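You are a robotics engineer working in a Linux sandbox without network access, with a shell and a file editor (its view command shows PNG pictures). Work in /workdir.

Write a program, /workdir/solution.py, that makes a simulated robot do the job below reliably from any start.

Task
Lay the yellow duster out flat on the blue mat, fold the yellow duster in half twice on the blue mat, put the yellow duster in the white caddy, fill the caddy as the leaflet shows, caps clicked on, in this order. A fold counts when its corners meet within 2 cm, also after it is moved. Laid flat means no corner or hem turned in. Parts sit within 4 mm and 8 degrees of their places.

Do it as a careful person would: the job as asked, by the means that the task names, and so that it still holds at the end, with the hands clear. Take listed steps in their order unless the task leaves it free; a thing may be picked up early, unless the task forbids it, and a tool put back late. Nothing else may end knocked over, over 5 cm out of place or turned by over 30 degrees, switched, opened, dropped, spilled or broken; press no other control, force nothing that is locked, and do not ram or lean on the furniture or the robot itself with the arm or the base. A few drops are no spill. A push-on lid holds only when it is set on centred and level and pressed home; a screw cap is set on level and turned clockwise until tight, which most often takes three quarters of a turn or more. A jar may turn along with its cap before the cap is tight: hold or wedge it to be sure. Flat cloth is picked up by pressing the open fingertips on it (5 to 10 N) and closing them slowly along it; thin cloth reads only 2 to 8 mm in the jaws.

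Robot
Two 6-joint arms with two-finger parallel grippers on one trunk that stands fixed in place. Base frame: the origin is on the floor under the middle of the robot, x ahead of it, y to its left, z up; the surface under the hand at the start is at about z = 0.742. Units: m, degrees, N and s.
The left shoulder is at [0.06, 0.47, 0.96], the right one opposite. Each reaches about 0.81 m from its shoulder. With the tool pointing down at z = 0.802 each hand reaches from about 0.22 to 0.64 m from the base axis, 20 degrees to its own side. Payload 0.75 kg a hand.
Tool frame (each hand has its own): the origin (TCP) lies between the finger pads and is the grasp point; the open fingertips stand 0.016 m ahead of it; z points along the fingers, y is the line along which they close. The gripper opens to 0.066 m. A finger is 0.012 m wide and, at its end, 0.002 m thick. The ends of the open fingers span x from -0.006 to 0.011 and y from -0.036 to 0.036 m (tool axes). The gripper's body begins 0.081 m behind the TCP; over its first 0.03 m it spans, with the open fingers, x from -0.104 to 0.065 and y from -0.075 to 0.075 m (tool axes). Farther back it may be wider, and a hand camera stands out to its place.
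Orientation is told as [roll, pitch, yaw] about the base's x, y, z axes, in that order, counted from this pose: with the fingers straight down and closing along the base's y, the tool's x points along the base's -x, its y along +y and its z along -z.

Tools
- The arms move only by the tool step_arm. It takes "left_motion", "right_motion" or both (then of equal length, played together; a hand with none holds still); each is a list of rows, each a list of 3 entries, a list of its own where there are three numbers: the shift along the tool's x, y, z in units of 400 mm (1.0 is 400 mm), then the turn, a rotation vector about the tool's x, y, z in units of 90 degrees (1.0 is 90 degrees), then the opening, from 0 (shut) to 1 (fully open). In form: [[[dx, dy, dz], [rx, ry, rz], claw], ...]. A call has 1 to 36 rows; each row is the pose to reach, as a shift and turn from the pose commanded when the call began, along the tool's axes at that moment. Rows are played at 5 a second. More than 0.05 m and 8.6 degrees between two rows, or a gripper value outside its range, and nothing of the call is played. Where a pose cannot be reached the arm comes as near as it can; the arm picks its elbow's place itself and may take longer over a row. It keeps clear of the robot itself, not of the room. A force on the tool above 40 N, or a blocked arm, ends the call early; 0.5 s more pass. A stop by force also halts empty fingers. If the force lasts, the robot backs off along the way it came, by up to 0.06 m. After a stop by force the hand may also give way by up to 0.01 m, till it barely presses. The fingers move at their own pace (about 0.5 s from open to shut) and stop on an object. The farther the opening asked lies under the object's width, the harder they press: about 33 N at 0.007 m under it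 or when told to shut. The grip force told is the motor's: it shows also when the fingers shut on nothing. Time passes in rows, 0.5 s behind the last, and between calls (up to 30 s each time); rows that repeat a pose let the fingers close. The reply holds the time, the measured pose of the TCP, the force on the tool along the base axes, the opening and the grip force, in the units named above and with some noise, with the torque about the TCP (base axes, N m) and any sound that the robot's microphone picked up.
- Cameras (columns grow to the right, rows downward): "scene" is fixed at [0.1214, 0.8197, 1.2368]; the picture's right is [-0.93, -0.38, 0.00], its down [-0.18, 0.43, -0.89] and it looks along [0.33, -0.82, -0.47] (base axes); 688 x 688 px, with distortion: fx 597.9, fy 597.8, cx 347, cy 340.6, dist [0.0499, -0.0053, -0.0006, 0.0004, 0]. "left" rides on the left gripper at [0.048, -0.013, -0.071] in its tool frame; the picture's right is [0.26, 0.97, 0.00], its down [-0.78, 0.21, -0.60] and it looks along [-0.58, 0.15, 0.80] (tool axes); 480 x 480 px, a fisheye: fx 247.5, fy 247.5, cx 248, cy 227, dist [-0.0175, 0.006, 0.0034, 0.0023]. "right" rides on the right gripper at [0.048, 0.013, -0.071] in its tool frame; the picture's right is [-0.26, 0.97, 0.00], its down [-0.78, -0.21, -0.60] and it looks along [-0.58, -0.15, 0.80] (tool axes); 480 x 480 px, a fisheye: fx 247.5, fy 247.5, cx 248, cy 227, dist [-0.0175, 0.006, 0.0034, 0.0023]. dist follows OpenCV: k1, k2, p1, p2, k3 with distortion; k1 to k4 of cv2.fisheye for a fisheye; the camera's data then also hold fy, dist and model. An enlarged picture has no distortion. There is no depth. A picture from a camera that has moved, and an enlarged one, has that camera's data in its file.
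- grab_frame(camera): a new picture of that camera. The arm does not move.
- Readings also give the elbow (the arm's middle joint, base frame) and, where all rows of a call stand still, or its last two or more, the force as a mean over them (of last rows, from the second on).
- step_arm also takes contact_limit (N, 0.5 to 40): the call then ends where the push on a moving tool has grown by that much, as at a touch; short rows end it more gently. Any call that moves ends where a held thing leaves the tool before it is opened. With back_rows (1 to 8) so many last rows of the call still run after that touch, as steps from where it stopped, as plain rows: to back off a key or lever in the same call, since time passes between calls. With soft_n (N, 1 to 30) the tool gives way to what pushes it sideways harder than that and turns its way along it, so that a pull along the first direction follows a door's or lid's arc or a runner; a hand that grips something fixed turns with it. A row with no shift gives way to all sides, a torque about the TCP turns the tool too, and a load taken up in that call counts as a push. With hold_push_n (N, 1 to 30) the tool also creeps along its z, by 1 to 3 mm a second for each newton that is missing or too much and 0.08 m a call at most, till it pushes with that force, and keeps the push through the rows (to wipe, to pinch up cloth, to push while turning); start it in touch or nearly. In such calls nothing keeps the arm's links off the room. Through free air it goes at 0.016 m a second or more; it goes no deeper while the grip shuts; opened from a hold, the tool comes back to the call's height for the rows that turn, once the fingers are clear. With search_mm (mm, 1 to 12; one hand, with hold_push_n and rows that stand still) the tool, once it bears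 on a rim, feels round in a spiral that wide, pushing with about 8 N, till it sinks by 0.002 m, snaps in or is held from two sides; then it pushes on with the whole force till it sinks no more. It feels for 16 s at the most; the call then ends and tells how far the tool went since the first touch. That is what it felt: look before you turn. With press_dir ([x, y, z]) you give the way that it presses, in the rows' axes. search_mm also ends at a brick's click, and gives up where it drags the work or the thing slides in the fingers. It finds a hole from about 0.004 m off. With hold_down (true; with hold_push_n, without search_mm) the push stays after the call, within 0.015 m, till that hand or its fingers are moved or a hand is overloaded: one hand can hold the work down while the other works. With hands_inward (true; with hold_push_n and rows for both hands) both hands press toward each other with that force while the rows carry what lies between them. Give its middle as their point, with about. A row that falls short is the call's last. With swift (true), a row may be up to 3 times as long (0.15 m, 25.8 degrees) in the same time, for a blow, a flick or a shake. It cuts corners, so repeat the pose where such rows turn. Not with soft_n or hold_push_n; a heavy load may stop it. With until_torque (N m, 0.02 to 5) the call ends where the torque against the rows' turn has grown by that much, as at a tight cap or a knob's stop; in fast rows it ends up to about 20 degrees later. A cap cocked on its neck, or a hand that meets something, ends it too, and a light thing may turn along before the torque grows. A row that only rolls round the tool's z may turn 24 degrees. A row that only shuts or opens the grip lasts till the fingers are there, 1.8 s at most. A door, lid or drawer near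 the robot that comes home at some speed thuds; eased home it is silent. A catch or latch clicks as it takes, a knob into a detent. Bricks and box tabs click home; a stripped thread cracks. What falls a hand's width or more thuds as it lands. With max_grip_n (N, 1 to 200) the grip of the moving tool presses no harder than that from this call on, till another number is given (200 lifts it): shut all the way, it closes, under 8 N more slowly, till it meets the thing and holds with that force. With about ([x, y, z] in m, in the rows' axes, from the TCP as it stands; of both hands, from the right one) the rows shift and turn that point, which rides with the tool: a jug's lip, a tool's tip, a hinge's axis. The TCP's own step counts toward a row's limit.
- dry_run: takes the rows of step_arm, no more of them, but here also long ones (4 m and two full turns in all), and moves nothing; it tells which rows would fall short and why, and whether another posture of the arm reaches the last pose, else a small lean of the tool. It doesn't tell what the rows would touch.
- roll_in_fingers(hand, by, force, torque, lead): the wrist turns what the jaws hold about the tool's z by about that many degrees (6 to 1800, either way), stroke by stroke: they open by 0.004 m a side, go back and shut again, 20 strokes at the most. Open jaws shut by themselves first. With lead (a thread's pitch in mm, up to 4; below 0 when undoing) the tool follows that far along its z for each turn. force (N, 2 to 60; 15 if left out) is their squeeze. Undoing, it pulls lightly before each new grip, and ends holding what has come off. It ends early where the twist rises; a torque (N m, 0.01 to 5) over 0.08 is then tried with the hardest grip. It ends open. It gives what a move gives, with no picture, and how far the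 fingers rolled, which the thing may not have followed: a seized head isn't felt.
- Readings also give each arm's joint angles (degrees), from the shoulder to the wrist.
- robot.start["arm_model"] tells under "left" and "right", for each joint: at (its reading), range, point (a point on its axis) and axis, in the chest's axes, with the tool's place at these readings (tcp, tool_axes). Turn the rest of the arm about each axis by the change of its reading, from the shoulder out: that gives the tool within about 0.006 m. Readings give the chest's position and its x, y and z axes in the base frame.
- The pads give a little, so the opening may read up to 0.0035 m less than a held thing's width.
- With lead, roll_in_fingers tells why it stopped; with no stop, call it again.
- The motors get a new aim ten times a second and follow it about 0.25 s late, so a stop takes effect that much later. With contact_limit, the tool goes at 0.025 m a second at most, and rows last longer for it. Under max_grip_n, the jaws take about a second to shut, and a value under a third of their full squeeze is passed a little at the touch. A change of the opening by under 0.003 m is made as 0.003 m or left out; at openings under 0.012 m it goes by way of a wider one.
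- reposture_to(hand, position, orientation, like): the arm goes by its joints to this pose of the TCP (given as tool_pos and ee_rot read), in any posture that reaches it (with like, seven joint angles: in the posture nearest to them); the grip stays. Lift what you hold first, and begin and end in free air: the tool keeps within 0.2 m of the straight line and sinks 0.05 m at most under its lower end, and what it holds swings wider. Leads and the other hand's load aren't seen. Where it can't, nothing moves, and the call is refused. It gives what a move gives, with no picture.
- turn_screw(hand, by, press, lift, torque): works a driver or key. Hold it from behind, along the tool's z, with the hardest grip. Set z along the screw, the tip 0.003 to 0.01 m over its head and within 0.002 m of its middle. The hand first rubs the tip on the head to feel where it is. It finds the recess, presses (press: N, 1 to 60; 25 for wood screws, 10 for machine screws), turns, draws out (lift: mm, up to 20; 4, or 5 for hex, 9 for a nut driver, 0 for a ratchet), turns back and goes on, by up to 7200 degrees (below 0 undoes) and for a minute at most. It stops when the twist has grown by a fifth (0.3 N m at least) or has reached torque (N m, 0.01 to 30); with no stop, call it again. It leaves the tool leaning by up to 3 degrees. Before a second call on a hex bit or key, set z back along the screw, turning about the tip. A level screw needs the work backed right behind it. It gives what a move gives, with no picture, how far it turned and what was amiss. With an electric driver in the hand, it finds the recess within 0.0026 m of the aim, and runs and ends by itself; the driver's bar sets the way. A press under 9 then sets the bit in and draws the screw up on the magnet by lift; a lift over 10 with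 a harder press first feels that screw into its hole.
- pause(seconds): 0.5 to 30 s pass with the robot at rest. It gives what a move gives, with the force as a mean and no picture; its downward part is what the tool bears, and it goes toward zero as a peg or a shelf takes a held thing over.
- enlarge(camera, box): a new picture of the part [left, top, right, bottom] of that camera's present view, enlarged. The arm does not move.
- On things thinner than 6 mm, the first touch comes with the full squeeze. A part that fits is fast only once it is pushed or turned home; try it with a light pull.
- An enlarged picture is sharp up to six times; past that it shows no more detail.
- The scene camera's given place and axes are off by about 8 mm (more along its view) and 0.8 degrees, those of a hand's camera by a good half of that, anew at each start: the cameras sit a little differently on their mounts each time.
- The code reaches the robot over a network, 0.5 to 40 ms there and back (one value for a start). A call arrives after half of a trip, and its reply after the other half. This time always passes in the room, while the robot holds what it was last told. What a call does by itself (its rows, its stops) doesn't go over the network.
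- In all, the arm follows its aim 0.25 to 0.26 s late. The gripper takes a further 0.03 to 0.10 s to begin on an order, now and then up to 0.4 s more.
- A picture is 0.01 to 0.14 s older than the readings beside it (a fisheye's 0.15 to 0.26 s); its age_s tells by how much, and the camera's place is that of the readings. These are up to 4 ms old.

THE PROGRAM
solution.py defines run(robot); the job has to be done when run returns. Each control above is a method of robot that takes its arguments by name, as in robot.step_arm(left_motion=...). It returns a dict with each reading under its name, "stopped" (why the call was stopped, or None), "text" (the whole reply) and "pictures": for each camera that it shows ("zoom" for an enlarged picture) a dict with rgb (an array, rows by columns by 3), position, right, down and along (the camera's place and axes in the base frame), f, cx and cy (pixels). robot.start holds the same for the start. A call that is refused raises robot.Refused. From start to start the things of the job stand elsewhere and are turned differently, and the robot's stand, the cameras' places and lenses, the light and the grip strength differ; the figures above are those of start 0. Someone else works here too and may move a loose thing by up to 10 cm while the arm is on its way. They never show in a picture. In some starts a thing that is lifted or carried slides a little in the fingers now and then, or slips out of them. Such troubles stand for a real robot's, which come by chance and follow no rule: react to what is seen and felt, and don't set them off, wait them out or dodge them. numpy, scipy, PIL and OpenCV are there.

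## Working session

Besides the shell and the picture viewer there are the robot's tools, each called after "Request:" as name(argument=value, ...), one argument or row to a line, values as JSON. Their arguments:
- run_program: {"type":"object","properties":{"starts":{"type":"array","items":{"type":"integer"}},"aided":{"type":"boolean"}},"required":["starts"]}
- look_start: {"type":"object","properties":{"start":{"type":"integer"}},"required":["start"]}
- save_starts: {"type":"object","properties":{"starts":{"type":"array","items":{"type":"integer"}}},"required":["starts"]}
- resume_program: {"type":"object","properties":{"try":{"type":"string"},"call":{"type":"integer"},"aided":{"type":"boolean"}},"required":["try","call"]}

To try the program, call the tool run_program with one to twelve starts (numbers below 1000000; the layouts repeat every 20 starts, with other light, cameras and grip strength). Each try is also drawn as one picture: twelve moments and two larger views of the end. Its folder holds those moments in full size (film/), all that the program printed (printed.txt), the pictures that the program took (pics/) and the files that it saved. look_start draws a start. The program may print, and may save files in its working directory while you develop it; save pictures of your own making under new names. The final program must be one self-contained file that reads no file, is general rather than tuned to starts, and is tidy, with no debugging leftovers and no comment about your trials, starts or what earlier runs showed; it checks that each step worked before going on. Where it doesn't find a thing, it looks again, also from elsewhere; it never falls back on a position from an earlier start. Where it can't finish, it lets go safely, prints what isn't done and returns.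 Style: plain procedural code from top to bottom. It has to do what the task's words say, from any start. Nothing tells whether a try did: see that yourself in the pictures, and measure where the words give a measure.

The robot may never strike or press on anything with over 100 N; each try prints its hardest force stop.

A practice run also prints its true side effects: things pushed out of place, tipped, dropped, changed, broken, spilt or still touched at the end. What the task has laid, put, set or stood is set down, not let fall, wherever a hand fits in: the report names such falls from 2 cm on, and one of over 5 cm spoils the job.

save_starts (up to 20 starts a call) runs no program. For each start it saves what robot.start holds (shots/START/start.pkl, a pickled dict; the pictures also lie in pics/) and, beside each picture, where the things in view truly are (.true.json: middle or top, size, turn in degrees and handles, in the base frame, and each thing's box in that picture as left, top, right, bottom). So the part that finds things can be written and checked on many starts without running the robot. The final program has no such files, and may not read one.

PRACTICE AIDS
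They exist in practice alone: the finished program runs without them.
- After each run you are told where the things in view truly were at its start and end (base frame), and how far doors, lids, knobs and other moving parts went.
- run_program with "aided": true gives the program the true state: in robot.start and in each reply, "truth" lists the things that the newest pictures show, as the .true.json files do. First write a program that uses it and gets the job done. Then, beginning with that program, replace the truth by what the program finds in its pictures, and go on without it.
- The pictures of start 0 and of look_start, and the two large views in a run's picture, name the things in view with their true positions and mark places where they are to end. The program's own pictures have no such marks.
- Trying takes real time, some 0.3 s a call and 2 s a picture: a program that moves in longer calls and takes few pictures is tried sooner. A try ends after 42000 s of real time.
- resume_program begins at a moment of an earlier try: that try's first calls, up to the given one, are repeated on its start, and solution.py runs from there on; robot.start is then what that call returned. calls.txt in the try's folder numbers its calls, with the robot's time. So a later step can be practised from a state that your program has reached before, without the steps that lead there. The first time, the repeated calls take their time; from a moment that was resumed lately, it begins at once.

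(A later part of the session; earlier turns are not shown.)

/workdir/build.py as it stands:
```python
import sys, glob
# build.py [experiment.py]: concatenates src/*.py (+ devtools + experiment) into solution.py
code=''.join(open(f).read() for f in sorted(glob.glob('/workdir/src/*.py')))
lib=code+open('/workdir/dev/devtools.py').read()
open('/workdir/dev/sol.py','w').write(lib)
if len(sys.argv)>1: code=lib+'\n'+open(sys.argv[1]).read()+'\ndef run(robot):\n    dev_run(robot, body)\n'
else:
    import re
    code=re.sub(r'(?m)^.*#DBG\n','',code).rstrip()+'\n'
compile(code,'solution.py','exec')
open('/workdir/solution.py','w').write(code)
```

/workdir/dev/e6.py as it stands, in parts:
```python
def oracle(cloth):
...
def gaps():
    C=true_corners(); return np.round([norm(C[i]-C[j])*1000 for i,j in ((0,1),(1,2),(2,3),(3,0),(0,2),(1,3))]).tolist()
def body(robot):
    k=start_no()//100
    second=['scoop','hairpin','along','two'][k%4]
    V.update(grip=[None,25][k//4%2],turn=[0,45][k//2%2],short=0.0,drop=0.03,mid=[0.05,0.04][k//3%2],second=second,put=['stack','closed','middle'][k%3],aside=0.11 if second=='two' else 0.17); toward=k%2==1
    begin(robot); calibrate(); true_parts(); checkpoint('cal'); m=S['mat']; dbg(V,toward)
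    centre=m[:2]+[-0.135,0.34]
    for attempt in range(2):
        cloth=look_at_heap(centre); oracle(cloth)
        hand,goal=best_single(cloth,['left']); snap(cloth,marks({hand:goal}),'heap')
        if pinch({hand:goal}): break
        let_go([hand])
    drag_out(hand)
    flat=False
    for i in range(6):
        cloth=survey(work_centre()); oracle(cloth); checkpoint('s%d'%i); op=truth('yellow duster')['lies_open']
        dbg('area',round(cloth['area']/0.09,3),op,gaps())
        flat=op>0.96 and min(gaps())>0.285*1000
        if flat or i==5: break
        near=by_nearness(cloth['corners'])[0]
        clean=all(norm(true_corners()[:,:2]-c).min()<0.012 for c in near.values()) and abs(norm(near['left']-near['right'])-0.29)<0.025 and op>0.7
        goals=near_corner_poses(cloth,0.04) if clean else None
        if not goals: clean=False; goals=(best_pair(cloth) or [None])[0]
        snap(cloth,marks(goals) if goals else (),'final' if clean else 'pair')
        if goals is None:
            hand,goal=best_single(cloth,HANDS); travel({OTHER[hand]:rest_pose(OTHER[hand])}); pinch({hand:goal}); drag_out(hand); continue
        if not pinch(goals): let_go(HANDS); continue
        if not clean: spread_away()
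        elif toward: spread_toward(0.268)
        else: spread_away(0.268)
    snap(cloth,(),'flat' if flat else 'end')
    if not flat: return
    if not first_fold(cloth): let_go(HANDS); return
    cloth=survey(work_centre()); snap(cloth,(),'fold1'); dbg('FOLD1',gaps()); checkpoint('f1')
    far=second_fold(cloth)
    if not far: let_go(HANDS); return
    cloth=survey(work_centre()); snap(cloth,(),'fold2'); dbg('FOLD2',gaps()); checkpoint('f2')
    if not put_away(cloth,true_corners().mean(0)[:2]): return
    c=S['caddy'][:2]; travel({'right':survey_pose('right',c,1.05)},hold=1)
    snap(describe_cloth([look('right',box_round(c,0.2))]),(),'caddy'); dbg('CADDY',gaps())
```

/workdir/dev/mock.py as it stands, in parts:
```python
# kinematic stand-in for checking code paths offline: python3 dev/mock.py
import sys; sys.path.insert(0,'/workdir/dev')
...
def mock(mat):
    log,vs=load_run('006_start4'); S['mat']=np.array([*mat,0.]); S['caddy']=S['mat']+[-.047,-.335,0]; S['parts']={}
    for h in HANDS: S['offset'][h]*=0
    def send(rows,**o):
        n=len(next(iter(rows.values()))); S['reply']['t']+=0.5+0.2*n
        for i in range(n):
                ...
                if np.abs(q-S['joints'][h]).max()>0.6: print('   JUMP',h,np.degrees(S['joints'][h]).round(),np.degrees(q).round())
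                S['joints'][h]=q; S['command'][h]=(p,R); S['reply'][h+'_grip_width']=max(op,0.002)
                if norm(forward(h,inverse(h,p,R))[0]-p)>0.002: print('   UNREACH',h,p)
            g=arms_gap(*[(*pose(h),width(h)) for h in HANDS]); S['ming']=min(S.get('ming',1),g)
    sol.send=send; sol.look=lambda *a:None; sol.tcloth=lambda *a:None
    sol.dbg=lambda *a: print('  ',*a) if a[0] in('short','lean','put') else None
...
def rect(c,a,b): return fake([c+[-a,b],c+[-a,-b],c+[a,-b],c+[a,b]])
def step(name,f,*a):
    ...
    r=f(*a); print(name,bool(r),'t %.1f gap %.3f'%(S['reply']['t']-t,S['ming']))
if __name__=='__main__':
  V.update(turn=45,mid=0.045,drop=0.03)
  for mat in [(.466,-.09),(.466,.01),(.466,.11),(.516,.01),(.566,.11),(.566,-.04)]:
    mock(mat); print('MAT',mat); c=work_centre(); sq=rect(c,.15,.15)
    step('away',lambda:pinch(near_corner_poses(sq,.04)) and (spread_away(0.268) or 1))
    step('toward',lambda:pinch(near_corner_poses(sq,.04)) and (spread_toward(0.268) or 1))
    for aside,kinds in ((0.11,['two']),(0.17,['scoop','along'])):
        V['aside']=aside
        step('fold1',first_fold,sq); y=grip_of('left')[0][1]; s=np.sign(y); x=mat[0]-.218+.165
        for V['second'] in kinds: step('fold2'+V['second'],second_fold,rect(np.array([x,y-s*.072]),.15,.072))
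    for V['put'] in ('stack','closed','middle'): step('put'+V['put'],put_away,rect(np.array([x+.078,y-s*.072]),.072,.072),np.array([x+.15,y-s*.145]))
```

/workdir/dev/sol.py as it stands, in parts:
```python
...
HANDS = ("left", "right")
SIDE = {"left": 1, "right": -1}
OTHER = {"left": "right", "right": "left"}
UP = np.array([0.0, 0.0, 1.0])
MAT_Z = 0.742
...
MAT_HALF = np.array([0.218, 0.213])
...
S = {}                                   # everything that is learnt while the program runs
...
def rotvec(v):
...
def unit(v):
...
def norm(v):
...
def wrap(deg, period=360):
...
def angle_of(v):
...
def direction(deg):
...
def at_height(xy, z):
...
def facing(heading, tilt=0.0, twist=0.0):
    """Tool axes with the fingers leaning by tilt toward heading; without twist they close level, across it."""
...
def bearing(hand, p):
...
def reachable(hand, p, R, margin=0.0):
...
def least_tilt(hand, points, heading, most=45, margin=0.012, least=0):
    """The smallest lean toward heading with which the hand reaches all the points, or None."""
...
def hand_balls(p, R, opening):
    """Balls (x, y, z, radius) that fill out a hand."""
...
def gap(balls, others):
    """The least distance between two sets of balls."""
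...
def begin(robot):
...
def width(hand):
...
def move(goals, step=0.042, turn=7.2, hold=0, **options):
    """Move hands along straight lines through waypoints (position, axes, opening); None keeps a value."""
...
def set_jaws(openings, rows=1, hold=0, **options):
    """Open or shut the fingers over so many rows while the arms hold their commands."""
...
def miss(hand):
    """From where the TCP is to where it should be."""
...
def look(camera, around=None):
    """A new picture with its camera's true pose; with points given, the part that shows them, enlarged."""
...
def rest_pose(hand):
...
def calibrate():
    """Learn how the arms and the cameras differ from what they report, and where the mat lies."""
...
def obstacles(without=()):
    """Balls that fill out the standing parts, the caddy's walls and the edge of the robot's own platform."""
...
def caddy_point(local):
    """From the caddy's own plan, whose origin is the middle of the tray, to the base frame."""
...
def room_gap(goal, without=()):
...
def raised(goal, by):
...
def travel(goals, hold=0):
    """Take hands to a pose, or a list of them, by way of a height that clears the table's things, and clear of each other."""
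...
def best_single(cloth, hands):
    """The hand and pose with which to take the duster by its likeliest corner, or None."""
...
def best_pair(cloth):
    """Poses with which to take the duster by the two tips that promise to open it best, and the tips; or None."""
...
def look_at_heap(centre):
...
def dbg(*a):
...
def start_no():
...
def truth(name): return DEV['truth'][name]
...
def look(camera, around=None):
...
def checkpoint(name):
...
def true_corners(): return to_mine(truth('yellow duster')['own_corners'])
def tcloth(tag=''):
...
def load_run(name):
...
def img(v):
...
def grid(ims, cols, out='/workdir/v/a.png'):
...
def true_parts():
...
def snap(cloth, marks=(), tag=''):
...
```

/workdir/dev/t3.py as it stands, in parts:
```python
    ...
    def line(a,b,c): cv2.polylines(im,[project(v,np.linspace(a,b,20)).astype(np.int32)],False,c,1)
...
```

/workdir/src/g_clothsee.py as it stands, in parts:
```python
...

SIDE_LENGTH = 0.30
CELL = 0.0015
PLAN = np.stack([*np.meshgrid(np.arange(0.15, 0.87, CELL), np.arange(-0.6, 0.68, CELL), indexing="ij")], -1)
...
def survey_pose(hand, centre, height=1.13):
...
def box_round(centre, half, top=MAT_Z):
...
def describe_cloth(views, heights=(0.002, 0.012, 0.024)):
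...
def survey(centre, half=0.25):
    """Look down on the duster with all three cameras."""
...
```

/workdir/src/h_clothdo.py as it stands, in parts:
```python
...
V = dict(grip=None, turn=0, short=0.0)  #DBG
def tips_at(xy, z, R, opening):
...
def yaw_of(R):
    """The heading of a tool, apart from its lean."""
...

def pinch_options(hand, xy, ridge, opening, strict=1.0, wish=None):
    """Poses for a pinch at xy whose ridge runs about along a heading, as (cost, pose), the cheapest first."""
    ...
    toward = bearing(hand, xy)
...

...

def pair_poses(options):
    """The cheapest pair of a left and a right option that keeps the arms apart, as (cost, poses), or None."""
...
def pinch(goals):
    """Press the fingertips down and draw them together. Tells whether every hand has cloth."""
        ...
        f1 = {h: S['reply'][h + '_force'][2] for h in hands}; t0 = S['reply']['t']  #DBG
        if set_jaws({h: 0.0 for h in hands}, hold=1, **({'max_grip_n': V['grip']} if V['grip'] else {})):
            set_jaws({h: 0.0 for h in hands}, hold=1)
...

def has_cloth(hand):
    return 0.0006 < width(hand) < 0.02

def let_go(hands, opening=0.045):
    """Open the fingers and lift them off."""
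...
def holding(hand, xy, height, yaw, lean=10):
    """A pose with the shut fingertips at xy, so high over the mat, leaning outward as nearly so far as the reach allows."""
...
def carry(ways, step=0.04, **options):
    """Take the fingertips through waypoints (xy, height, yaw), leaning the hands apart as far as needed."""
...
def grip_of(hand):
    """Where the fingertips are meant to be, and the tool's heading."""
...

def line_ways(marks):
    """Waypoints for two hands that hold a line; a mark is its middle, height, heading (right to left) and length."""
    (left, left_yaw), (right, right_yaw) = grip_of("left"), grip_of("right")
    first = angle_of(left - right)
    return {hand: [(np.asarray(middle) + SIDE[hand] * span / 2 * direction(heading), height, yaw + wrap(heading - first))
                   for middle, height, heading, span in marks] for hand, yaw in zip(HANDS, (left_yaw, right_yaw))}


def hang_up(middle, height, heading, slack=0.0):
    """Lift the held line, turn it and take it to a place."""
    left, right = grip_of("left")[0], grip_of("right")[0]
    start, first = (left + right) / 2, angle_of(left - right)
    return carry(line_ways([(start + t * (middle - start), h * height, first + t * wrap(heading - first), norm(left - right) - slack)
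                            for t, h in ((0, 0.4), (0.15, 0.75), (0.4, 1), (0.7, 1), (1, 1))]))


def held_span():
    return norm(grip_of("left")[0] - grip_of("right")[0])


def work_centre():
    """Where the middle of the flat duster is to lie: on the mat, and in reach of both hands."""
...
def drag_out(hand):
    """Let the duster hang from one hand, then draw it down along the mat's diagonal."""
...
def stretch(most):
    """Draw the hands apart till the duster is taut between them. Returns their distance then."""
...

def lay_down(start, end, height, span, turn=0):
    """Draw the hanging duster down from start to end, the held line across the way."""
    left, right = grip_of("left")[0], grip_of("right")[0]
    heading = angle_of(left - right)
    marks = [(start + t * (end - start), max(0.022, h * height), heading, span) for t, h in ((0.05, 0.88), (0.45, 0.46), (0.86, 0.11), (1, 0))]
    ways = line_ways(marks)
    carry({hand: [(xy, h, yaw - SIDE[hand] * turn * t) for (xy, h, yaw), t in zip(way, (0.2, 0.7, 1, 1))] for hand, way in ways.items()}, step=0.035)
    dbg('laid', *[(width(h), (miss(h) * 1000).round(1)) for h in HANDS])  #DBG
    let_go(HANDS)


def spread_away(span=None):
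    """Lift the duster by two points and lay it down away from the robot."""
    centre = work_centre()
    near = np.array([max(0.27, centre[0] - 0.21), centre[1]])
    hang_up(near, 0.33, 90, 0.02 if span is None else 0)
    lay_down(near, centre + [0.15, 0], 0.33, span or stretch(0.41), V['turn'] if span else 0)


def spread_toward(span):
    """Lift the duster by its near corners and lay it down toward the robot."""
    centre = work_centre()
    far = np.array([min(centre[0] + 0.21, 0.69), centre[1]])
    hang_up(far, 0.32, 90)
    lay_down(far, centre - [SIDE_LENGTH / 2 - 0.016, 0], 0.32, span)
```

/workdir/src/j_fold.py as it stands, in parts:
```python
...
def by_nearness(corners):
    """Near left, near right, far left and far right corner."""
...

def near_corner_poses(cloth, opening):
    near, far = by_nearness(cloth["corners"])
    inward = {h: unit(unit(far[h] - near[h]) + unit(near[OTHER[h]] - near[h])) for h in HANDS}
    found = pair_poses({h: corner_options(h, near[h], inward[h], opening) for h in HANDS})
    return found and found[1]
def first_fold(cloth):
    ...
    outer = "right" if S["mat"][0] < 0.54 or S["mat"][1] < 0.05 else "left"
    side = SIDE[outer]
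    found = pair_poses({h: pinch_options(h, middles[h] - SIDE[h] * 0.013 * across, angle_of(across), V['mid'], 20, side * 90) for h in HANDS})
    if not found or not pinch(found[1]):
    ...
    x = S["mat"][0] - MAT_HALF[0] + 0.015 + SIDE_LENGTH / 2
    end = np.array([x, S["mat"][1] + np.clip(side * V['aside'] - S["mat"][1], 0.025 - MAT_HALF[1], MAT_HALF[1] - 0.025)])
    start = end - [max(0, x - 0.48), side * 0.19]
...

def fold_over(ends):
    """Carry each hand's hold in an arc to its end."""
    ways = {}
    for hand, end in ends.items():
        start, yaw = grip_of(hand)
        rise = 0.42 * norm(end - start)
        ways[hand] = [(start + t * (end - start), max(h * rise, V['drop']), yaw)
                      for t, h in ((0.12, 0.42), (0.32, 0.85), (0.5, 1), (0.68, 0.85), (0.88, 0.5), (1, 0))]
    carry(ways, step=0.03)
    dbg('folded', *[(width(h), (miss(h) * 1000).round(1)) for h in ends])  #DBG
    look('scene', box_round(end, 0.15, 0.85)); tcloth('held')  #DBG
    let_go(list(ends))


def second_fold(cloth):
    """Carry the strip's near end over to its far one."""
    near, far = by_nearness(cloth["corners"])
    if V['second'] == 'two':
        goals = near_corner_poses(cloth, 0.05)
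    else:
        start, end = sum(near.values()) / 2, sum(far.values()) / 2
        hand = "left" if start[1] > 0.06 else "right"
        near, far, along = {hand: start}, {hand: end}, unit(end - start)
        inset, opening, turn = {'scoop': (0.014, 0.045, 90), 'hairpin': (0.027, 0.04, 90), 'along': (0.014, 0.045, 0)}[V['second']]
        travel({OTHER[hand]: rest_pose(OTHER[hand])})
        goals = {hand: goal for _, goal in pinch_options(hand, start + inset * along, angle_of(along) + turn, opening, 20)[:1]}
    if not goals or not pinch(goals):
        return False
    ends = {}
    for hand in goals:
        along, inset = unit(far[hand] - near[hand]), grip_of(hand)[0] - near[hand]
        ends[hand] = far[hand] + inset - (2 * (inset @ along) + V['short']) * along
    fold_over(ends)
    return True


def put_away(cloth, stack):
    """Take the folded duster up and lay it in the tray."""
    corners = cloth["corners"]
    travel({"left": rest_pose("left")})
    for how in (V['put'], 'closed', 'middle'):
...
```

```bash
cd /workdir; tail -62 v/p.txt | cut -c1-150 | grep -E "start|FAIL|911" ; cat > dev/t8.py <<'EOF'
import sys,glob; sys.path.insert(0,'/workdir/dev')
from sol import *
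for name,ns in (('009_start0',(104,105)),('009_start507',(89,)),('009_start606',(90,))):
    log,vs=load_run(name)
    for n in ns:
        e=log[n-1]; print(name,n,{k:(np.round([r[2] for r in v],3).tolist() if 'motion' in k else v) for k,v in e['kw'].items()}); print('\n'.join(l for l in e['text'].split('\n') if not any(w in l for w in ('joint','elbow','chest','ee_rot','torque','truth')))[:900])
log,vs=load_run('009_start0')
print([(e['n'],e['left_grip_width'],e['left_grip_force']) for e in log[100:] if 'left_grip_width' in e])
log,vs=load_run('009_start204')
print([(e['n'],e['left_grip_width'],e['left_grip_force']) for e in log[74:84] if 'left_grip_width' in e])
EOF
python3 dev/t8.py; grep -A14 start911 v/p.txt | cut -c1-150
```

```text
009_start708
  n 46 r xy 0.34 -0.07 tilt  0 tw  -14 op 39 | F  8.5-> 4.2 z -2.0->-2.0 roll  0.1 dxy  0.8  0.2| t 2.1 w 0.0 g 16.7 -> w 0.0 g 17.1 FAIL
  n 87 l xy 0.36  0.08 tilt  0 tw    5 op 39 | F  8.6-> 6.6 z -1.2->-1.0 roll -0.1 dxy -0.2 -0.5| t 2.1 w 0.0 g 25.3 -> w 0.0 g 25.9 FAIL
  n 98 l xy 0.35  0.07 tilt  0 tw   11 op 39 | F 13.6->11.1 z -1.4->-1.1 roll  0.1 dxy  0.9  0.7| t 5.7 w 0.0 g  1.7 -> w 0.0 g  0.2 FAIL
009_start810
  n 47 r xy 0.31  0.00 tilt  0 tw    7 op 39 | F 11.8->11.5 z -3.8->-3.7 roll -0.2 dxy  0.6  0.5| t 2.0 w 0.0 g 25.8 -> w 0.0 g 25.7 FAIL
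  n 90 l xy 0.37  0.10 tilt  0 tw   12 op 38 | F  7.2-> 5.7 z -1.2->-1.4 roll  0.2 dxy  0.9  0.6| t 5.7 w 0.0 g  1.5 -> w 0.0 g  0.0 FAIL
  n100 l xy 0.36  0.09 tilt  0 tw   13 op 39 | F  9.5-> 7.5 z -1.0->-1.3 roll -0.2 dxy  0.4 -0.3| t 5.7 w 0.0 g 26.0 -> w 0.0 g 26.0 FAIL
009_start911
  n 47 r xy 0.33 -0.00 tilt  0 tw   -6 op 40 | F 10.1-> 7.8 z  0.1->-0.1 roll -0.3 dxy  0.3  1.8| t 1.9 w 0.0 g 21.0 -> w 0.0 g 21.1 FAIL
  n 73 r xy 0.40 -0.17 tilt  0 tw   16 op 39 | F  8.0-> 9.3 z -0.8->-0.7 roll  0.0 dxy -1.4 -0.2| t 5.8 w 4.0 g  4.0 -> w 0.0 g 21.1 FAIL
009_start1013
  n 47 r xy 0.34 -0.06 tilt  0 tw   -5 op 39 | F 14.2->13.3 z -0.8->-1.1 roll  0.2 dxy  0.9  0.1| t 5.8 w 2.6 g  3.4 -> w 0.0 g 25.5 FAIL
  n 58 r xy 0.34 -0.06 tilt  0 tw   -6 op 40 | F 12.0-> 9.0 z -1.0->-0.5 roll  0.1 dxy -0.1  0.6| t 1.9 w 0.0 g 26.0 -> w 0.0 g 25.8 FAIL
  n100 l xy 0.37  0.14 tilt  0 tw   -2 op 39 | F  9.5-> 7.4 z -0.7->-0.4 roll -0.1 dxy -0.8  0.1| t 1.1 w 0.0 g 23.7 -> w 0.0 g 23.4 FAIL
009_start1103
  n 46 r xy 0.37 -0.07 tilt  0 tw    2 op 40 | F  9.6-> 7.1 z -1.5->-1.4 roll -0.1 dxy -2.0 -0.5| t 2.3 w 0.0 g 22.1 -> w 0.0 g 21.6 FAIL
  n 89 r xy 0.41 -0.13 tilt  0 tw    2 op 39 | F  8.0-> 7.2 z -1.7->-1.5 roll  0.0 dxy -0.8  1.2| t 5.7 w 5.0 g  2.6 -> w 0.0 g 22.2 FAIL
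  n100 r xy 0.41 -0.12 tilt  0 tw   -1 op 39 | F 10.3-> 9.7 z -1.5->-1.4 roll  0.0 dxy  1.6  0.9| t 5.7 w 0.7 g  1.4 -> w 0.3 g  0.0 FAIL
009_start0 104 {'left_motion': [0.0, 0.0], 'right_motion': [0.0, 0.0]}
t: 153.4
left_tool_pos: [0.3424, 0.1504, 0.7605]
left_force: [-4.5, 1.0, 12.1]
left_mean force: [-3.98, 1.67, 12.21]
left_grip_width: 0.0039
left_grip_force: 10.6
right_tool_pos: [0.3313, -0.1233, 0.7579]
right_force: [-2.2, -2.0, 11.4]
right_mean force: [-2.65, -1.48, 11.33]
right_grip_width: 0.0034
right_grip_force: 3.2
009_start0 105 {'left_motion': [0.0, 0.0, 0.0], 'right_motion': [0.0, 0.0, 0.0]}
t: 154.9
left_tool_pos: [0.3433, 0.1567, 0.7829]
left_force: [-0.6, 1.5, -0.8]
left_grip_width: 0.0026
left_grip_force: 6.3
right_tool_pos: [0.3296, -0.1284, 0.7813]
right_force: [-1.1, -1.8, -0.1]
right_grip_width: 0.0
right_grip_force: 25.6
stopped in row 3 (right hand): the held thing left the tool; the commanded pose is now the measured one
009_start507 89 {'left_motion': [0.0, 0.0], 'right_motion': [0.0, 0.0], 'max_grip_n': 25}
t: 122.4
left_tool_pos: [0.3496, 0.1293, 0.76]
left_force: [-1.8, -0.3, 15.2]
left_mean force: [-3.53, 1.07, 14.58]
left_grip_width: 0.0017
left_grip_force: 32.5
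right_tool_pos: [0.3553, -0.1451, 0.7587]
right_force: [-5.0, -4.6, 10.1]
right_mean force: [-4.46, -4.31, 10.12]
right_grip_width: 0.0022
right_grip_force: 33.3
009_start606 90 {'left_motion': [0.0, 0.0], 'right_motion': [0.0, 0.0], 'max_grip_n': 25}
t: 127.7
left_tool_pos: [0.4007, 0.1178, 0.7612]
left_force: [-1.0, 4.3, 6.8]
left_mean force: [-0.15, 2.94, 6.77]
left_grip_width: 0.0
left_grip_force: 10.0
right_tool_pos: [0.3673, -0.1393, 0.7602]
right_force: [-4.2, -2.5, 12.1]
right_mean force: [-4.13, -2.5, 11.8]
right_grip_width: 0.0019
right_grip_force: 33.1
[(102, 0.0416, 0.0), (103, 0.039, 1.9), (104, 0.0039, 10.6), (105, 0.0026, 6.3), (106, 0.045, 0.0), (107, 0.045, 0.1), (108, 0.065, 0.1)]
[(75, 0.0415, 0.1), (76, 0.0406, 0.2), (77, 0.0047, 4.7), (78, 0.0037, 2.6), (79, 0.0019, 22.8), (80, 0.0019, 23.0), (81, 0.045, 0.1), (82, 0.045, 0.0), (83, 0.0657, 0.1)]
009_start911
  n 33 l xy 0.40  0.31 tilt 15 tw  -25 op 40 | F  7.1-> 3.4 z -0.6->-1.0 roll  0.5 dxy  3.9  2.5| t 1.1 w 2.5 g 26.5 -> w 2.5 g 27.4 
  n 47 l xy 0.61  0.15 tilt 18 tw   26 op 40 | F  5.1-> 3.6 z -1.5->-1.3 roll -0.4 dxy  3.4 -4.9| t 1.9 w 2.2 g 26.9 -> w 2.2 g 26.8 
  n 47 r xy 0.33 -0.00 tilt  0 tw   -6 op 40 | F 10.1-> 7.8 z  0.1->-0.1 roll -0.3 dxy  0.3  1.8| t 1.9 w 0.0 g 21.0 -> w 0.0 g 21.1 FAIL
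  n 57 l xy 0.60  0.15 tilt 13 tw    7 op 39 | F  3.1-> 4.6 z -1.2-> 2.4 roll  0.1 dxy  3.0  0.4| t 5.8 w 3.2 g 27.3 -> w 2.2 g 26.7 
  n 57 r xy 0.43 -0.04 tilt  0 tw -127 op 39 | F  7.2-> 8.5 z  0.2-> 0.5 roll -0.0 dxy -0.5  1.6| t 5.8 w 4.7 g  7.7 -> w 2.2 g 26.8 
  n 73 l xy 0.33  0.10 tilt  0 tw   20 op 39 | F  5.9-> 7.6 z -2.3->-2.4 roll -0.0 dxy -0.8 -0.1| t 5.8 w 3.2 g  5.0 -> w 2.5 g  3.1 
  n 73 r xy 0.40 -0.17 tilt  0 tw   16 op 39 | F  8.0-> 9.3 z -0.8->-0.7 roll  0.0 dxy -1.4 -0.2| t 5.8 w 4.0 g  4.0 -> w 0.0 g 21.1 FAIL
  n 84 l xy 0.33  0.09 tilt  0 tw   22 op 39 | F  5.2-> 5.2 z -2.7->-2.6 roll -0.0 dxy -0.3 -0.4| t 5.8 w 2.9 g  5.2 -> w 2.9 g  4.6 
  n 84 r xy 0.40 -0.17 tilt  0 tw   16 op 40 | F 17.0->16.4 z -1.0->-0.6 roll  0.2 dxy  0.6  3.9| t 5.8 w 6.8 g  6.2 -> w 1.8 g 27.7 
  n 97 l xy 0.44  0.13 tilt  0 tw  -48 op 40 | F 12.4->10.3 z -2.7->-2.7 roll -0.2 dxy  0.8 -1.5| t 5.8 w 4.7 g  3.0 -> w 2.2 g 27.0 
  n 97 r xy 0.44 -0.15 tilt  0 tw -130 op 40 | F 10.9-> 8.9 z -0.7->-0.9 roll  0.2 dxy  0.5  4.0| t 5.8 w 5.0 g  4.5 -> w 2.2 g 26.6 
  n110 r xy 0.29 -0.12 tilt  0 tw   33 op 39 | F 14.2->14.2 z  0.9-> 0.4 roll  0.1 dxy  0.8 -0.2| t 5.7 w 4.3 g  3.1 -> w 2.2 g 26.9 
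  n124 r xy 0.53 -0.06 tilt 15 tw   -7 op 55 | F 11.1-> 9.0 z  2.0-> 2.0 roll  0.2 dxy  4.7  1.3| t 5.7 w 5.0 g  6.5 -> w 4.0 g  4.5 
009_start1013
```

```bash
cd /workdir; cat > dev/t9.py <<'EOF'
import sys,glob; sys.path.insert(0,'/workdir/dev')
from sol import *
ims=[]
for a in sys.argv[1:]:
    name,ns=a.split(':'); log,vs=load_run(name)
    for n in ns.split(','):
        v=img([v for v in vs if v['n']==int(n)][0]); im=cv2.resize(v['rgb'],(480,480),interpolation=cv2.INTER_AREA); cv2.putText(im,name+' '+n,(5,15),0,0.5,(255,255,255),1); ims.append(im)
grid(ims,3 if len(ims)!=4 and len(ims)!=8 else 4)
EOF
python3 dev/t9.py 009_start507:98,111 009_start402:98 009_start309:113 009_start911:106,113; grep -h -E "laid|short" runs/009_start507/dbg.txt runs/009_start402/dbg.txt | cut -c1-140
```

```text
[24 19s] {'grip': 25, 'turn': 0, 'short': 0.0, 'drop': 0.03, 'mid': 0.04, 'second': 'hairpin', 'put': 'middle', 'aside': 0.17} True
[62 84s] laid (0.0024, array([ 5.6,  8.2, -2. ])) (0.0022, array([ 1.9, -7.3, -1.9]))
[79 110s] laid (0.0019, array([ 2.2,  1.9, -0.9])) (0.0022, array([ 1.2,  1.5, -2.6]))
[92 131s] laid (0.0014, array([1.4, 1.2, 0.9])) (0.0019, array([ 0.5, -1.5,  0.4]))
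[105 151s] laid (0.0014, array([-0.6,  4. , -0.7])) (0.0019, array([ 1.7, -3.1, -2.1]))
[24 19s] {'grip': 25, 'turn': 0, 'short': 0.0, 'drop': 0.03, 'mid': 0.04, 'second': 'scoop', 'put': 'closed', 'aside': 0.17} False
[62 88s] laid (0.0019, array([ 1.8,  8.3, -3.5])) (0.0024, array([ 3.8, -7.5, -2.4]))
[79 122s] laid (0.0011, array([-1.2,  0. , -0.7])) (0.0022, array([-0.9, -0.5, -1.6]))
[92 148s] laid (0.0024, array([ 2.5,  3.4, -2.5])) (0.0027, array([ 2.4, -5.2, -2.5]))
[105 172s] laid (0.0027, array([ 1.8,  3.7, -1.7])) (0.0019, array([-0.4, -4.2, -4.8]))
```

View /workdir/v/a.png

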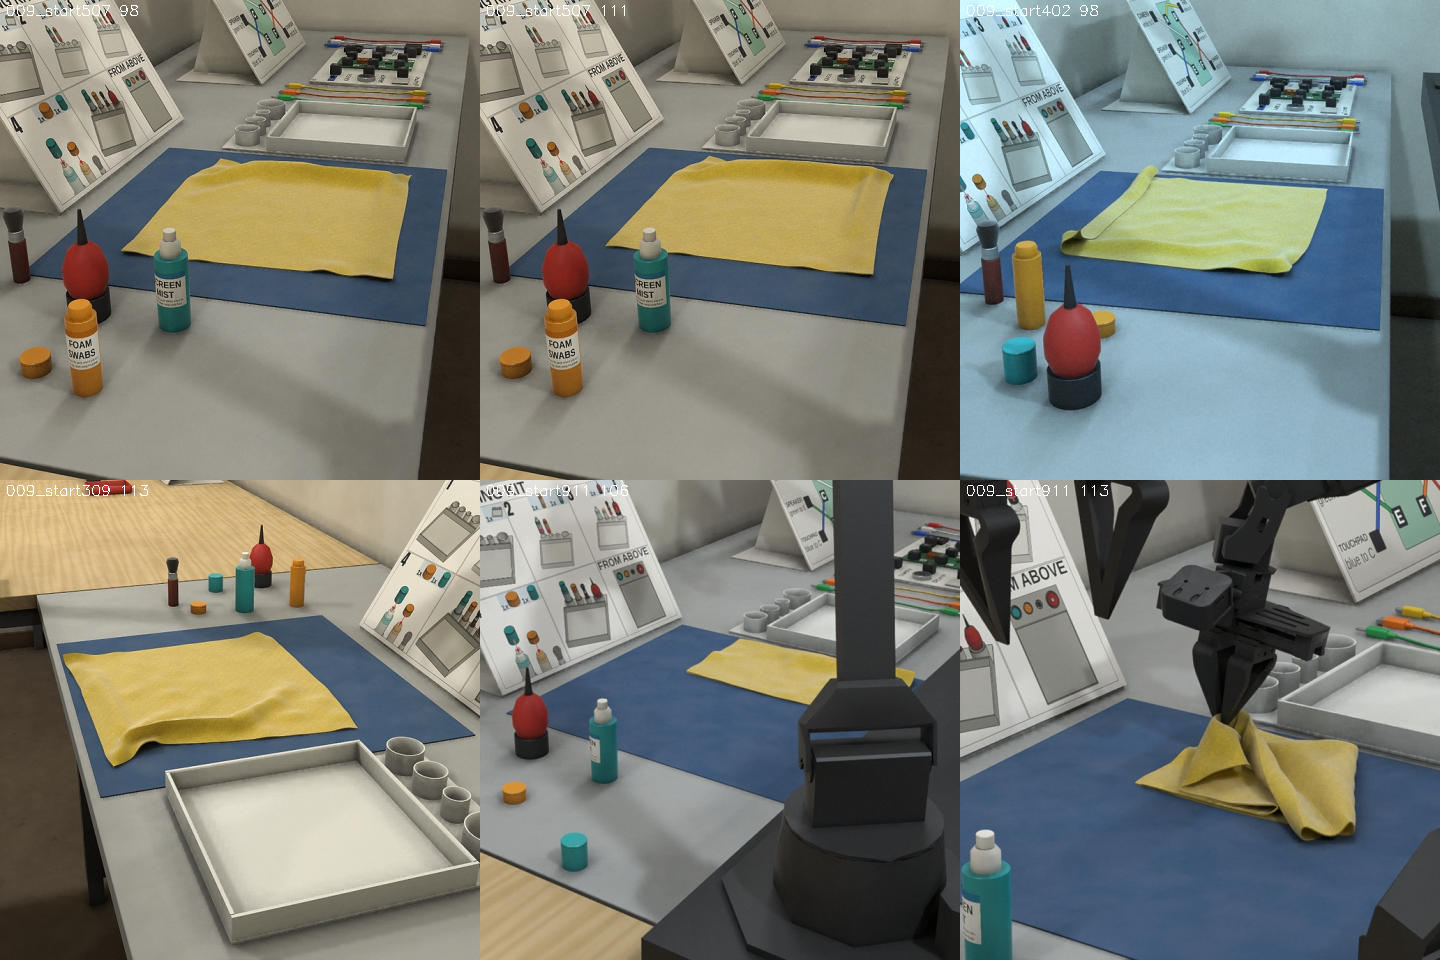

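```bash
cd /workdir; python3 - <<'EOF'
p='src/h_clothdo.py'; s=open(p).read()
old=s[s.index('def pinch_options('):s.index('def pair_poses(')]
new='''def pinch_options(hand, xy, ridge, opening, strict=1.0, wish=None, low=(0, 0)):
    """Poses for a pinch at xy whose ridge runs about along a heading, as (cost, pose), the cheapest first.

    The fingers catch best when they lean. The finger on the side that low points to is set lower by so many degrees."""
    options, room = [], obstacles()
    toward = bearing(hand, xy)
    for off in np.arange(-90, 270, 15):
        heading = toward + wrap(ridge + off - toward)
        roll = np.radians(np.dot(low, direction(heading - 90)))
        least = least_tilt(hand, [at_height(xy, MAT_Z + 0.01), at_height(xy, MAT_Z + 0.06)], heading, margin=0.006)
        for tilt in [] if least is None else sorted({max(least, tilt) for tilt in (0, 12, 18, 30, 42)}):
            lift = 0.0055 * np.sin(np.radians(tilt)) + opening / 2 * abs(roll) - 0.001
            goal = tips_at(xy, MAT_Z + lift, rotvec(roll * at_height(direction(heading), 0)) @ facing(heading, tilt), opening)
            clear = min(gap(hand_balls(*raised(goal, z)), room) for z in (0, 0.04))
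            if clear > 0.004 and reachable(hand, *goal[:2]):
                cost = strict * (wrap(off, 180) / 25) ** 2 + ((tilt - 18) / (40 if tilt > 18 else 14)) ** 2 + max(0, 1 - clear / 0.02)
                options.append((cost + (wrap(heading - (toward if wish is None else wish)) / 90) ** 2, goal))
    return sorted(options, key=lambda option: option[0])


def corner_options(hand, at, inward, inset=0.022, strict=1.0, wish=None, wider=0.0):
    """The fingers straddle the corner and fold it along its bisector, from which it springs flat again."""
    return pinch_options(hand, at + inset * inward, angle_of(inward), 2 * inset - 0.004 + wider, strict, wish)


'''
s=s.replace(old,new)
old=s[s.index("        if set_jaws({h: 0.0 for h in hands}, hold=1, **("):s.index('def has_cloth(')]
new='''        for _ in range(3):
            set_jaws({h: 0.0 for h in hands}, hold=1, max_grip_n=V['grip'])
            dbg('pinched', round(S['reply']['t'] - t0, 1), *[(h[0], round(f1[h] - f0[h], 1), width(h), S['reply'][h + '_grip_force']) for h in hands])  #DBG
            if not all(has_cloth(h) for h in hands) or all(S["reply"][h + "_grip_force"] > 0.7 * V['grip'] for h in hands):
                break
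    if all(has_cloth(h) for h in hands):
        move({h: (goal[0] + 0.025 * UP,) for h, goal in goals.items()}, step=0.02)
    dbg('lifted', *[(h[0], width(h), S['reply'][h + '_grip_force']) for h in hands])  #DBG
    return all(has_cloth(h) for h in hands)


'''
s=s.replace(old,new)
s=s.replace("0.0006 < width(hand) < 0.02","0.0008 < width(hand) < 0.02")
old=s[s.index('def line_ways('):s.index('def held_span(')]
new='''def line_ways(marks):
    """Waypoints for two hands that hold a line.

    A mark is the line's middle, height, heading (right to left) and length, and how far the hands turn toward each other."""
    (left, left_yaw), (right, right_yaw) = grip_of("left"), grip_of("right")
    first = angle_of(left - right)
    return {hand: [(np.asarray(middle) + SIDE[hand] * span / 2 * direction(heading), height, yaw + wrap(heading - first) - SIDE[hand] * turn)
                   for middle, height, heading, span, turn in marks] for hand, yaw in zip(HANDS, (left_yaw, right_yaw))}


def hang_up(middle, height, heading, slack=0.0, turn=0):
    """Lift the held line, turn it and take it to a place."""
    left, right = grip_of("left")[0], grip_of("right")[0]
    start, first = (left + right) / 2, angle_of(left - right)
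    return carry(line_ways([(start + t * (middle - start), h * height, first + t * wrap(heading - first), norm(left - right) - slack, t * turn)
                            for t, h in ((0, 0.4), (0.15, 0.75), (0.4, 1), (0.7, 1), (1, 1))]))


'''
s=s.replace(old,new)
old=s[s.index('def lay_down('):]
new='''def lay_down(start, end, height, span, turn=0):
    """Draw the hanging duster down from start to end, the held line across the way and clear of what stands about."""
    left, right = grip_of("left")[0], grip_of("right")[0]
    heading = angle_of(left - right)
    aside = 0.5 * np.sign(S["mat"][1] - end[1] - 0.01) * direction(heading)
    for slack in np.arange(0, max(0.001, span - 0.28), 0.02):
        marks = [(start + t * (end - start) + t * slack * aside, max(0.022, h * height), heading, span - min(1, 1.3 * t) * slack, turn * t ** 4)
                 for t, h in ((0.05, 0.88), (0.45, 0.46), (0.86, 0.11), (1, 0))]
        ways = line_ways(marks)
        if min(room_gap(holding(hand, *point)) for hand in HANDS for point in ways[hand][2:]) > 0.025:
            break
    carry(ways, step=0.035)
    dbg('laid', round(slack, 2), *[(width(h), (miss(h) * 1000).round(1).tolist()) for h in HANDS])  #DBG
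    let_go(HANDS)


def spread_away():
    """Lift the duster by two points and lay it down away from the robot."""
    centre = work_centre()
    near = np.array([max(0.27, centre[0] - 0.21), centre[1]])
    hang_up(near, 0.33, 90, 0.02)
    span = stretch(0.39)
    lay_down(near, centre + [0.15 if span < 0.33 else 0.12, 0], 0.33, span)


def spread_toward():
    """Lift the duster by its near corners and lay it down toward the robot."""
    centre = work_centre()
    far = np.array([min(centre[0] + 0.21, 0.69), centre[1]])
    span = SIDE_LENGTH - V['inset'] * 2 ** 0.5 - V['slack']
    hang_up(far, 0.32, 90, held_span() - span, V['turn'])
    lay_down(far, centre - [span / 2, 0], 0.32, span, -V['turn'])
'''
s=s.replace(old,new)
open(p,'w').write(s)
s=open('src/g_clothsee.py').read().replace('SIDE_LENGTH = 0.30\n','SIDE_LENGTH = 0.307\n'); open('src/g_clothsee.py','w').write(s)

p='src/j_fold.py'; s=open(p).read()
s=s.replace("def near_corner_poses(cloth, opening):","def near_corner_poses(cloth, inset, wider=0.0):").replace("inward[h], opening) for","inward[h], inset, 3, None, wider) for")
s=s.replace('''    side = SIDE[outer]
''','''    side, S["ridge"] = SIDE[outer], outer
''').replace("V['aside']","0.11")
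s=s[:s.index('def fold_over(')]+'''def fold_over(ends):
    """Carry each hand's hold in an arc to its end."""
    ways = {}
    for hand, end in ends.items():
        start, yaw = grip_of(hand)
        rise = 0.42 * norm(end - start)
        ways[hand] = [(start + t * (end - start), max(h * rise, 0.03), yaw - SIDE[hand] * 45 * t)
                      for t, h in ((0.12, 0.42), (0.32, 0.85), (0.5, 1), (0.68, 0.85), (0.88, 0.5), (1, 0))]
    carry(ways, step=0.03)
    dbg('folded', *[(width(h), (miss(h) * 1000).round(1)) for h in ends])  #DBG
    look('scene', box_round(end, 0.15, 0.85)); tcloth('held')  #DBG
    let_go(list(ends))


def second_fold(cloth):
    """Lift the strip by its middle, so that it falls in half, and lay it down toward the robot."""
    near, far = by_nearness(cloth["corners"])
    if V['second'] == 'two':
        goals = near_corner_poses(cloth, 0.023, 0.014)
        if not goals or not pinch(goals):
            return False
        ends = {}
        for hand in goals:
            along, inset = unit(far[hand] - near[hand]), grip_of(hand)[0] - near[hand]
            ends[hand] = far[hand] + inset - 2 * (inset @ along) * along
        fold_over(ends)
        return True
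    closed, loose = S["ridge"], OTHER[S["ridge"]]
    middles = {h: (near[h] + far[h]) / 2 for h in HANDS}
    out = unit(middles[loose] - middles[closed])
    skew = V['skew'] * SIDE[loose]
    found = pair_poses({closed: pinch_options(closed, middles[closed] + 0.012 * out, angle_of(out), 0.045, 5),
                        loose: pinch_options(loose, middles[loose] - (0.03 * np.cos(np.radians(skew)) - V['outside']) * out, angle_of(out) - 90 - skew, 0.06, 20, None, V['roll'] * out)})
    if not found or not pinch(found[1]):
        return False
    end = np.array([max(S["mat"][0] - MAT_HALF[0] + 0.03, 0.35), cloth["centre"][1]])
    span = held_span()
    hang_up(end + [0.19, 0], 0.175, 90)
    look('scene', box_round(end + [0.19, 0], 0.12, 0.95)); tcloth('hang')  #DBG
    lay_down(end + [0.19, 0], end, 0.175, span)
    return True


def put_away(cloth, stack):
    """Take the folded duster up and lay it in the tray."""
    corners, centre = cloth["corners"], cloth["centre"]
    travel({"left": rest_pose("left")})
    for how in (V['put'], 'edge', 'closed'):
        i = norm(corners - stack).argmin()
        if how == 'edge':
            at = sum(by_nearness(corners)[0].values()) / 2
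            out = unit(at - centre)
            options = pinch_options("right", at - 0.025 * out, angle_of(out) + 90, 0.064, 20, None, 6 * out)
        else:
            at = corners[i if how == 'stack' else (i + 2) % 4]
            options = corner_options("right", at, unit(centre - at), 0.027, 3, None, 0.014)
        if options:
            break
    dbg('put', how, len(options))  #DBG
    if not options or not pinch({"right": options[0][1]}):
        return False
    here, yaw = grip_of("right")
    square = S["caddy"][2] + (0 if how == 'edge' else 45)
    turn = wrap(square - angle_of(at - centre), 90)
    out, tray = direction(angle_of(at - centre) + turn), caddy_point([0, 0])
    start, end = tray - (norm(at - centre) + 0.003) * out, tray + norm(here - centre) * out
    length = norm(end - start)
    carry({"right": [(here + 0.4 * (centre - here), 0.5 * length, yaw), (centre, length + 0.06, yaw), (start, length + 0.06, yaw + turn)]}, hold=2)
    tcloth('over'); look('scene', box_round(start, 0.15, 1.0))  #DBG
    carry({"right": [(start + t * (end - start), max(0.03, h * length), yaw + turn) for t, h in ((0, 1.08), (0.15, 0.85), (0.6, 0.42), (1, 0))]}, step=0.025)
    let_go(["right"])
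    return True
'''
open(p,'w').write(s)

p='dev/e6.py'; s=open(p).read()
s=s[:s.index('def body(')]+'''def body(robot):
    k=start_no()//100
    V.update(grip=[15,20][k//6%2],turn=[45,0,45][k%3],inset=[0.017,0.022][k%2],slack=[0.008,0.016][k//2%2],mid=0.045,second='two' if k%4==3 else 'hang',
             skew=[0,0,35,0][k%4],roll=[4,2,4,0][k%4],outside=0.006,put=['edge','stack','closed'][k%3])
    begin(robot); calibrate(); true_parts(); checkpoint('cal'); m=S['mat']; dbg(V)
    centre=m[:2]+[-0.135,0.34]
    for attempt in range(2):
        cloth=look_at_heap(centre); oracle(cloth)
        hand,goal=best_single(cloth,['left']); snap(cloth,marks({hand:goal}),'heap')
        if pinch({hand:goal}): break
        let_go([hand])
    drag_out(hand)
    flat=False; finals=0
    for i in range(8):
        cloth=survey(work_centre()); oracle(cloth); checkpoint('s%d'%i); op=truth('yellow duster')['lies_open']
        dbg('area',round(cloth['area']/0.09,3),op,gaps())
        flat=op>[0.95,0.95,0.92,0.88,0.88][min(finals,4)] and min(gaps())>[292,292,285,270,270][min(finals,4)]
        if flat or i==7: break
        near=by_nearness(cloth['corners'])[0]
        clean=all(norm(true_corners()[:,:2]-c).min()<0.012 for c in near.values()) and abs(norm(near['left']-near['right'])-0.30)<0.025 and op>0.7
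        goals=near_corner_poses(cloth,V['inset'],0.004*(i%3)) if clean else None
        if not goals: clean=False; goals=(best_pair(cloth) or [None])[0]
        snap(cloth,marks(goals) if goals else (),'final' if clean else 'pair')
        if goals is None:
            hand,goal=best_single(cloth,HANDS); travel({OTHER[hand]:rest_pose(OTHER[hand])}); pinch({hand:goal}); drag_out(hand); continue
        if not pinch(goals): let_go(HANDS); continue
        if clean: spread_toward(); finals+=1
        else: spread_away()
    snap(cloth,(),'flat' if flat else 'end')
    if not flat: return
    def attempt(step,tag,*a):
        nonlocal cloth
        for _ in range(2):
            ok=step(cloth,*a)
            if not ok: let_go(HANDS)
            cloth=survey(work_centre()); snap(cloth,(),tag+str(ok)); dbg(tag,ok,gaps()); checkpoint(tag)
            if ok: return True
    if not attempt(first_fold,'FOLD1') or not attempt(second_fold,'FOLD2'): return
    if not put_away(cloth,true_corners().mean(0)[:2]): let_go(['right']); return
    c=S['caddy'][:2]; travel({'right':survey_pose('right',c,1.05)},hold=1)
    snap(describe_cloth([look('right',box_round(c,0.2))]),(),'caddy'); dbg('CADDY',gaps())
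'''
open(p,'w').write(s)
p='dev/mock.py'; s=open(p).read()
s=s[:s.index("if __name__")]+'''if __name__=='__main__':
  V.update(turn=45,mid=0.045,grip=15,inset=0.017,slack=0.008,skew=0,roll=4,outside=0.006)
  for mat in [(.466,-.09),(.466,.01),(.466,.11),(.516,.01),(.566,.11),(.566,-.04)]:
    mock(mat); print('MAT',mat); c=work_centre(); sq=rect(c,.15,.15)
    step('away',lambda:pinch(near_corner_poses(sq,.022)) and (spread_away() or 1))
    step('toward',lambda:pinch(near_corner_poses(sq,.017)) and (spread_toward() or 1))
    step('fold1',first_fold,sq); y=grip_of('left')[0][1]; s=np.sign(y); x=mat[0]-.218+.165
    for V['second'],V['skew'] in (('two',0),('hang',0),('hang',35)): step('fold2'+V['second'],second_fold,rect(np.array([x,y-s*.072]),.15,.072))
    x=max(mat[0]-.218+.03,.35)
    for V['put'] in ('stack','closed','edge'): step('put'+V['put'],put_away,rect(np.array([x+.075,y-s*.072]),.075,.072),np.array([x+.15,y-s*.145]))
'''
s=s.replace("S['reply'][h+'_grip_width']=max(op,0.002)","S['reply'][h+'_grip_width']=max(op,0.002); S['reply'][h+'_grip_force']=30")
s=s.replace("    sol.send=send;","    global pinch\n    if not hasattr(sol,'_p'): sol._p=sol.pinch\n    def pinch(g): print('  ',[(h[0],int(np.degrees(np.arccos(-v[1][2,2]))),int(yaw_of(v[1])),round(np.degrees(v[1][2,1]))) for h,v in g.items()]); return sol._p(g)\n    sol.pinch=pinch; sol.send=send;")
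open(p,'w').write(s)
EOF
python3 build.py dev/e6.py && python3 dev/mock.py 2>&1 | tr '\n' '|' | sed 's/MAT/\nMAT/g' | tr -s ' '
```

```text
MAT (0.466, -0.09)| [('l', 18, -45, 0), ('r', 11, 45, 0)]|away True t 17.8 gap 0.086| [('l', 18, -44, 0), ('r', 11, 44, 0)]|toward True t 15.2 gap 0.051| [('l', 18, -90, 0), ('r', 18, -90, 0)]|fold1 True t 16.8 gap 0.076| [('l', 29, -44, 0), ('r', 11, 14, 0)]| lean 50 0.021|fold2two True t 10.9 gap 0.020| [('l', 30, 1, -4), ('r', 29, 90, 0)]| lean 40 0.022| lean 50 0.013|fold2hang True t 12.8 gap 0.012| [('l', 18, -34, -3), ('r', 29, 90, 0)]| lean 40 0.031| lean 40 0.028|fold2hang True t 12.6 gap 0.024| put stack 22| [('r', 18, 43, 0)]|putstack True t 18.1 gap 0.099| put closed 97| [('r', 18, 43, 0)]|putclosed True t 17.3 gap 0.099| put edge 87| [('r', 18, 90, -6)]|putedge True t 16.9 gap 0.099|
MAT (0.466, 0.01)| [('l', 18, -45, 0), ('r', 18, 45, 0)]|away True t 17.8 gap 0.071| [('l', 18, -45, 0), ('r', 18, 45, 0)]|toward True t 15.0 gap 0.051| [('l', 18, -90, 0), ('r', 18, -90, 0)]|fold1 True t 17.0 gap 0.066| [('l', 29, -44, 0), ('r', 11, 14, 0)]| lean 50 0.021|fold2two True t 10.9 gap 0.020| [('l', 30, 1, -4), ('r', 29, 90, 0)]| lean 40 0.022| lean 50 0.013|fold2hang True t 12.8 gap 0.012| [('l', 18, -34, -3), ('r', 29, 90, 0)]| lean 40 0.031| lean 40 0.028|fold2hang True t 12.6 gap 0.024| put stack 22| [('r', 18, 43, 0)]|putstack True t 17.5 gap 0.079| put closed 97| [('r', 18, 43, 0)]|putclosed True t 16.9 gap 0.079| put edge 87| [('r', 18, 90, -6)]|putedge True t 16.5 gap 0.079|
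MAT (0.466, 0.11)| [('l', 11, -45, 0), ('r', 18, 45, 0)]|away True t 18.2 gap 0.086| [('l', 11, -44, 0), ('r', 18, 45, 0)]|toward True t 15.4 gap 0.053| [('l', 18, -89, 0), ('r', 0, -90, 0)]|fold1 True t 16.8 gap 0.073|fold2two False t 0.0 gap 1.000| [('l', 30, 1, -4), ('r', 29, 90, 0)]| lean 40 0.022| lean 50 0.011|fold2hang True t 12.6 gap 0.013| [('l', 18, -34, -3), ('r', 29, 90, 0)]| lean 40 0.032| lean 30 0.016|fold2hang True t 12.6 gap 0.013| put stack 16| [('r', 27, 43, 0)]|putstack True t 16.9 gap 0.116| put closed 63| [('r', 18, 43, 0)]|putclosed True t 16.1 gap 0.116| put edge 78| [('r', 18, 90, -6)]|putedge True t 15.7 gap 0.116|
MAT (0.516, 0.01)| [('l', 18, -45, 0), ('r', 18, 45, 0)]|away True t 18.0 gap 0.084| [('l', 18, -44, 0), ('r', 18, 44, 0)]|toward True t 15.2 gap 0.050| [('l', 18, -90, 0), ('r', 18, -89, 0)]|fold1 True t 17.2 gap 0.064| [('l', 29, -44, 0), ('r', 29, 29, 0)]| lean 50 0.003| JUMP right [ 57. 25. 114. -35. 15. 57.] [ 51. 25. 111. 0. 15. 16.]|fold2two True t 10.7 gap 0.003| [('l', 30, 1, -4), ('r', 29, 90, 0)]| lean 40 0.022| lean 50 0.013|fold2hang True t 12.6 gap 0.012| [('l', 18, -34, -3), ('r', 29, 90, 0)]| lean 40 0.032| lean 40 0.028|fold2hang True t 12.4 gap 0.023| put stack 21| [('r', 19, 43, 0)]|putstack True t 17.3 gap 0.100| put closed 94| [('r', 18, 43, 0)]|putclosed True t 16.7 gap 0.100| put edge 86| [('r', 18, 90, -6)]|putedge True t 16.3 gap 0.100|
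MAT (0.566, 0.11)| [('l', 18, -45, 0), ('r', 18, 45, 0)]|away True t 18.4 gap 0.082| [('l', 18, -45, 0), ('r', 18, 45, 0)]|toward True t 15.2 gap 0.065| [('l', 18, 89, 0), ('r', 18, 90, 0)]|fold1 True t 17.0 gap 0.064| [('l', 29, -29, 0), ('r', 29, 44, 0)]| lean 50 0.006|fold2two True t 10.7 gap 0.006| [('l', 29, -90, 0), ('r', 30, -1, 4)]| lean 40 0.019| lean 50 0.013|fold2hang True t 12.6 gap 0.013| [('l', 29, -90, 0), ('r', 20, 34, 3)]| lean 40 0.032| lean 40 0.029|fold2hang True t 12.6 gap 0.025| put stack 20| [('r', 27, 1, 0)]|putstack True t 16.7 gap 0.149| put closed 18| [('r', 37, 106, 0)]|putclosed True t 18.1 gap 0.150| put edge 34| [('r', 18, 90, -6)]|putedge True t 16.1 gap 0.150|
MAT (0.566, -0.04)| [('l', 18, -44, 0), ('r', 18, 45, 0)]|away True t 18.4 gap 0.082| [('l', 18, -45, 0), ('r', 18, 45, 0)]|toward True t 14.8 gap 0.049| [('l', 18, -89, 0), ('r', 0, -89, 0)]|fold1 True t 16.6 gap 0.064| [('l', 29, -44, 0), ('r', 29, 29, 0)]| lean 50 0.007|fold2two True t 10.7 gap 0.007| [('l', 25, 0, -4), ('r', 29, 90, 0)]| lean 40 0.018| lean 50 0.014|fold2hang True t 12.4 gap 0.015| [('l', 18, -34, -3), ('r', 29, 90, 0)]| lean 40 0.031| lean 40 0.029|fold2hang True t 12.4 gap 0.022| put stack 16| [('r', 25, 43, 0)]|putstack True t 17.7 gap 0.140| put closed 93| [('r', 18, 43, 0)]|putclosed True t 17.1 gap 0.140| put edge 84| [('r', 18, 90, -6)]|putedge True t 16.5 gap 0.140|
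```

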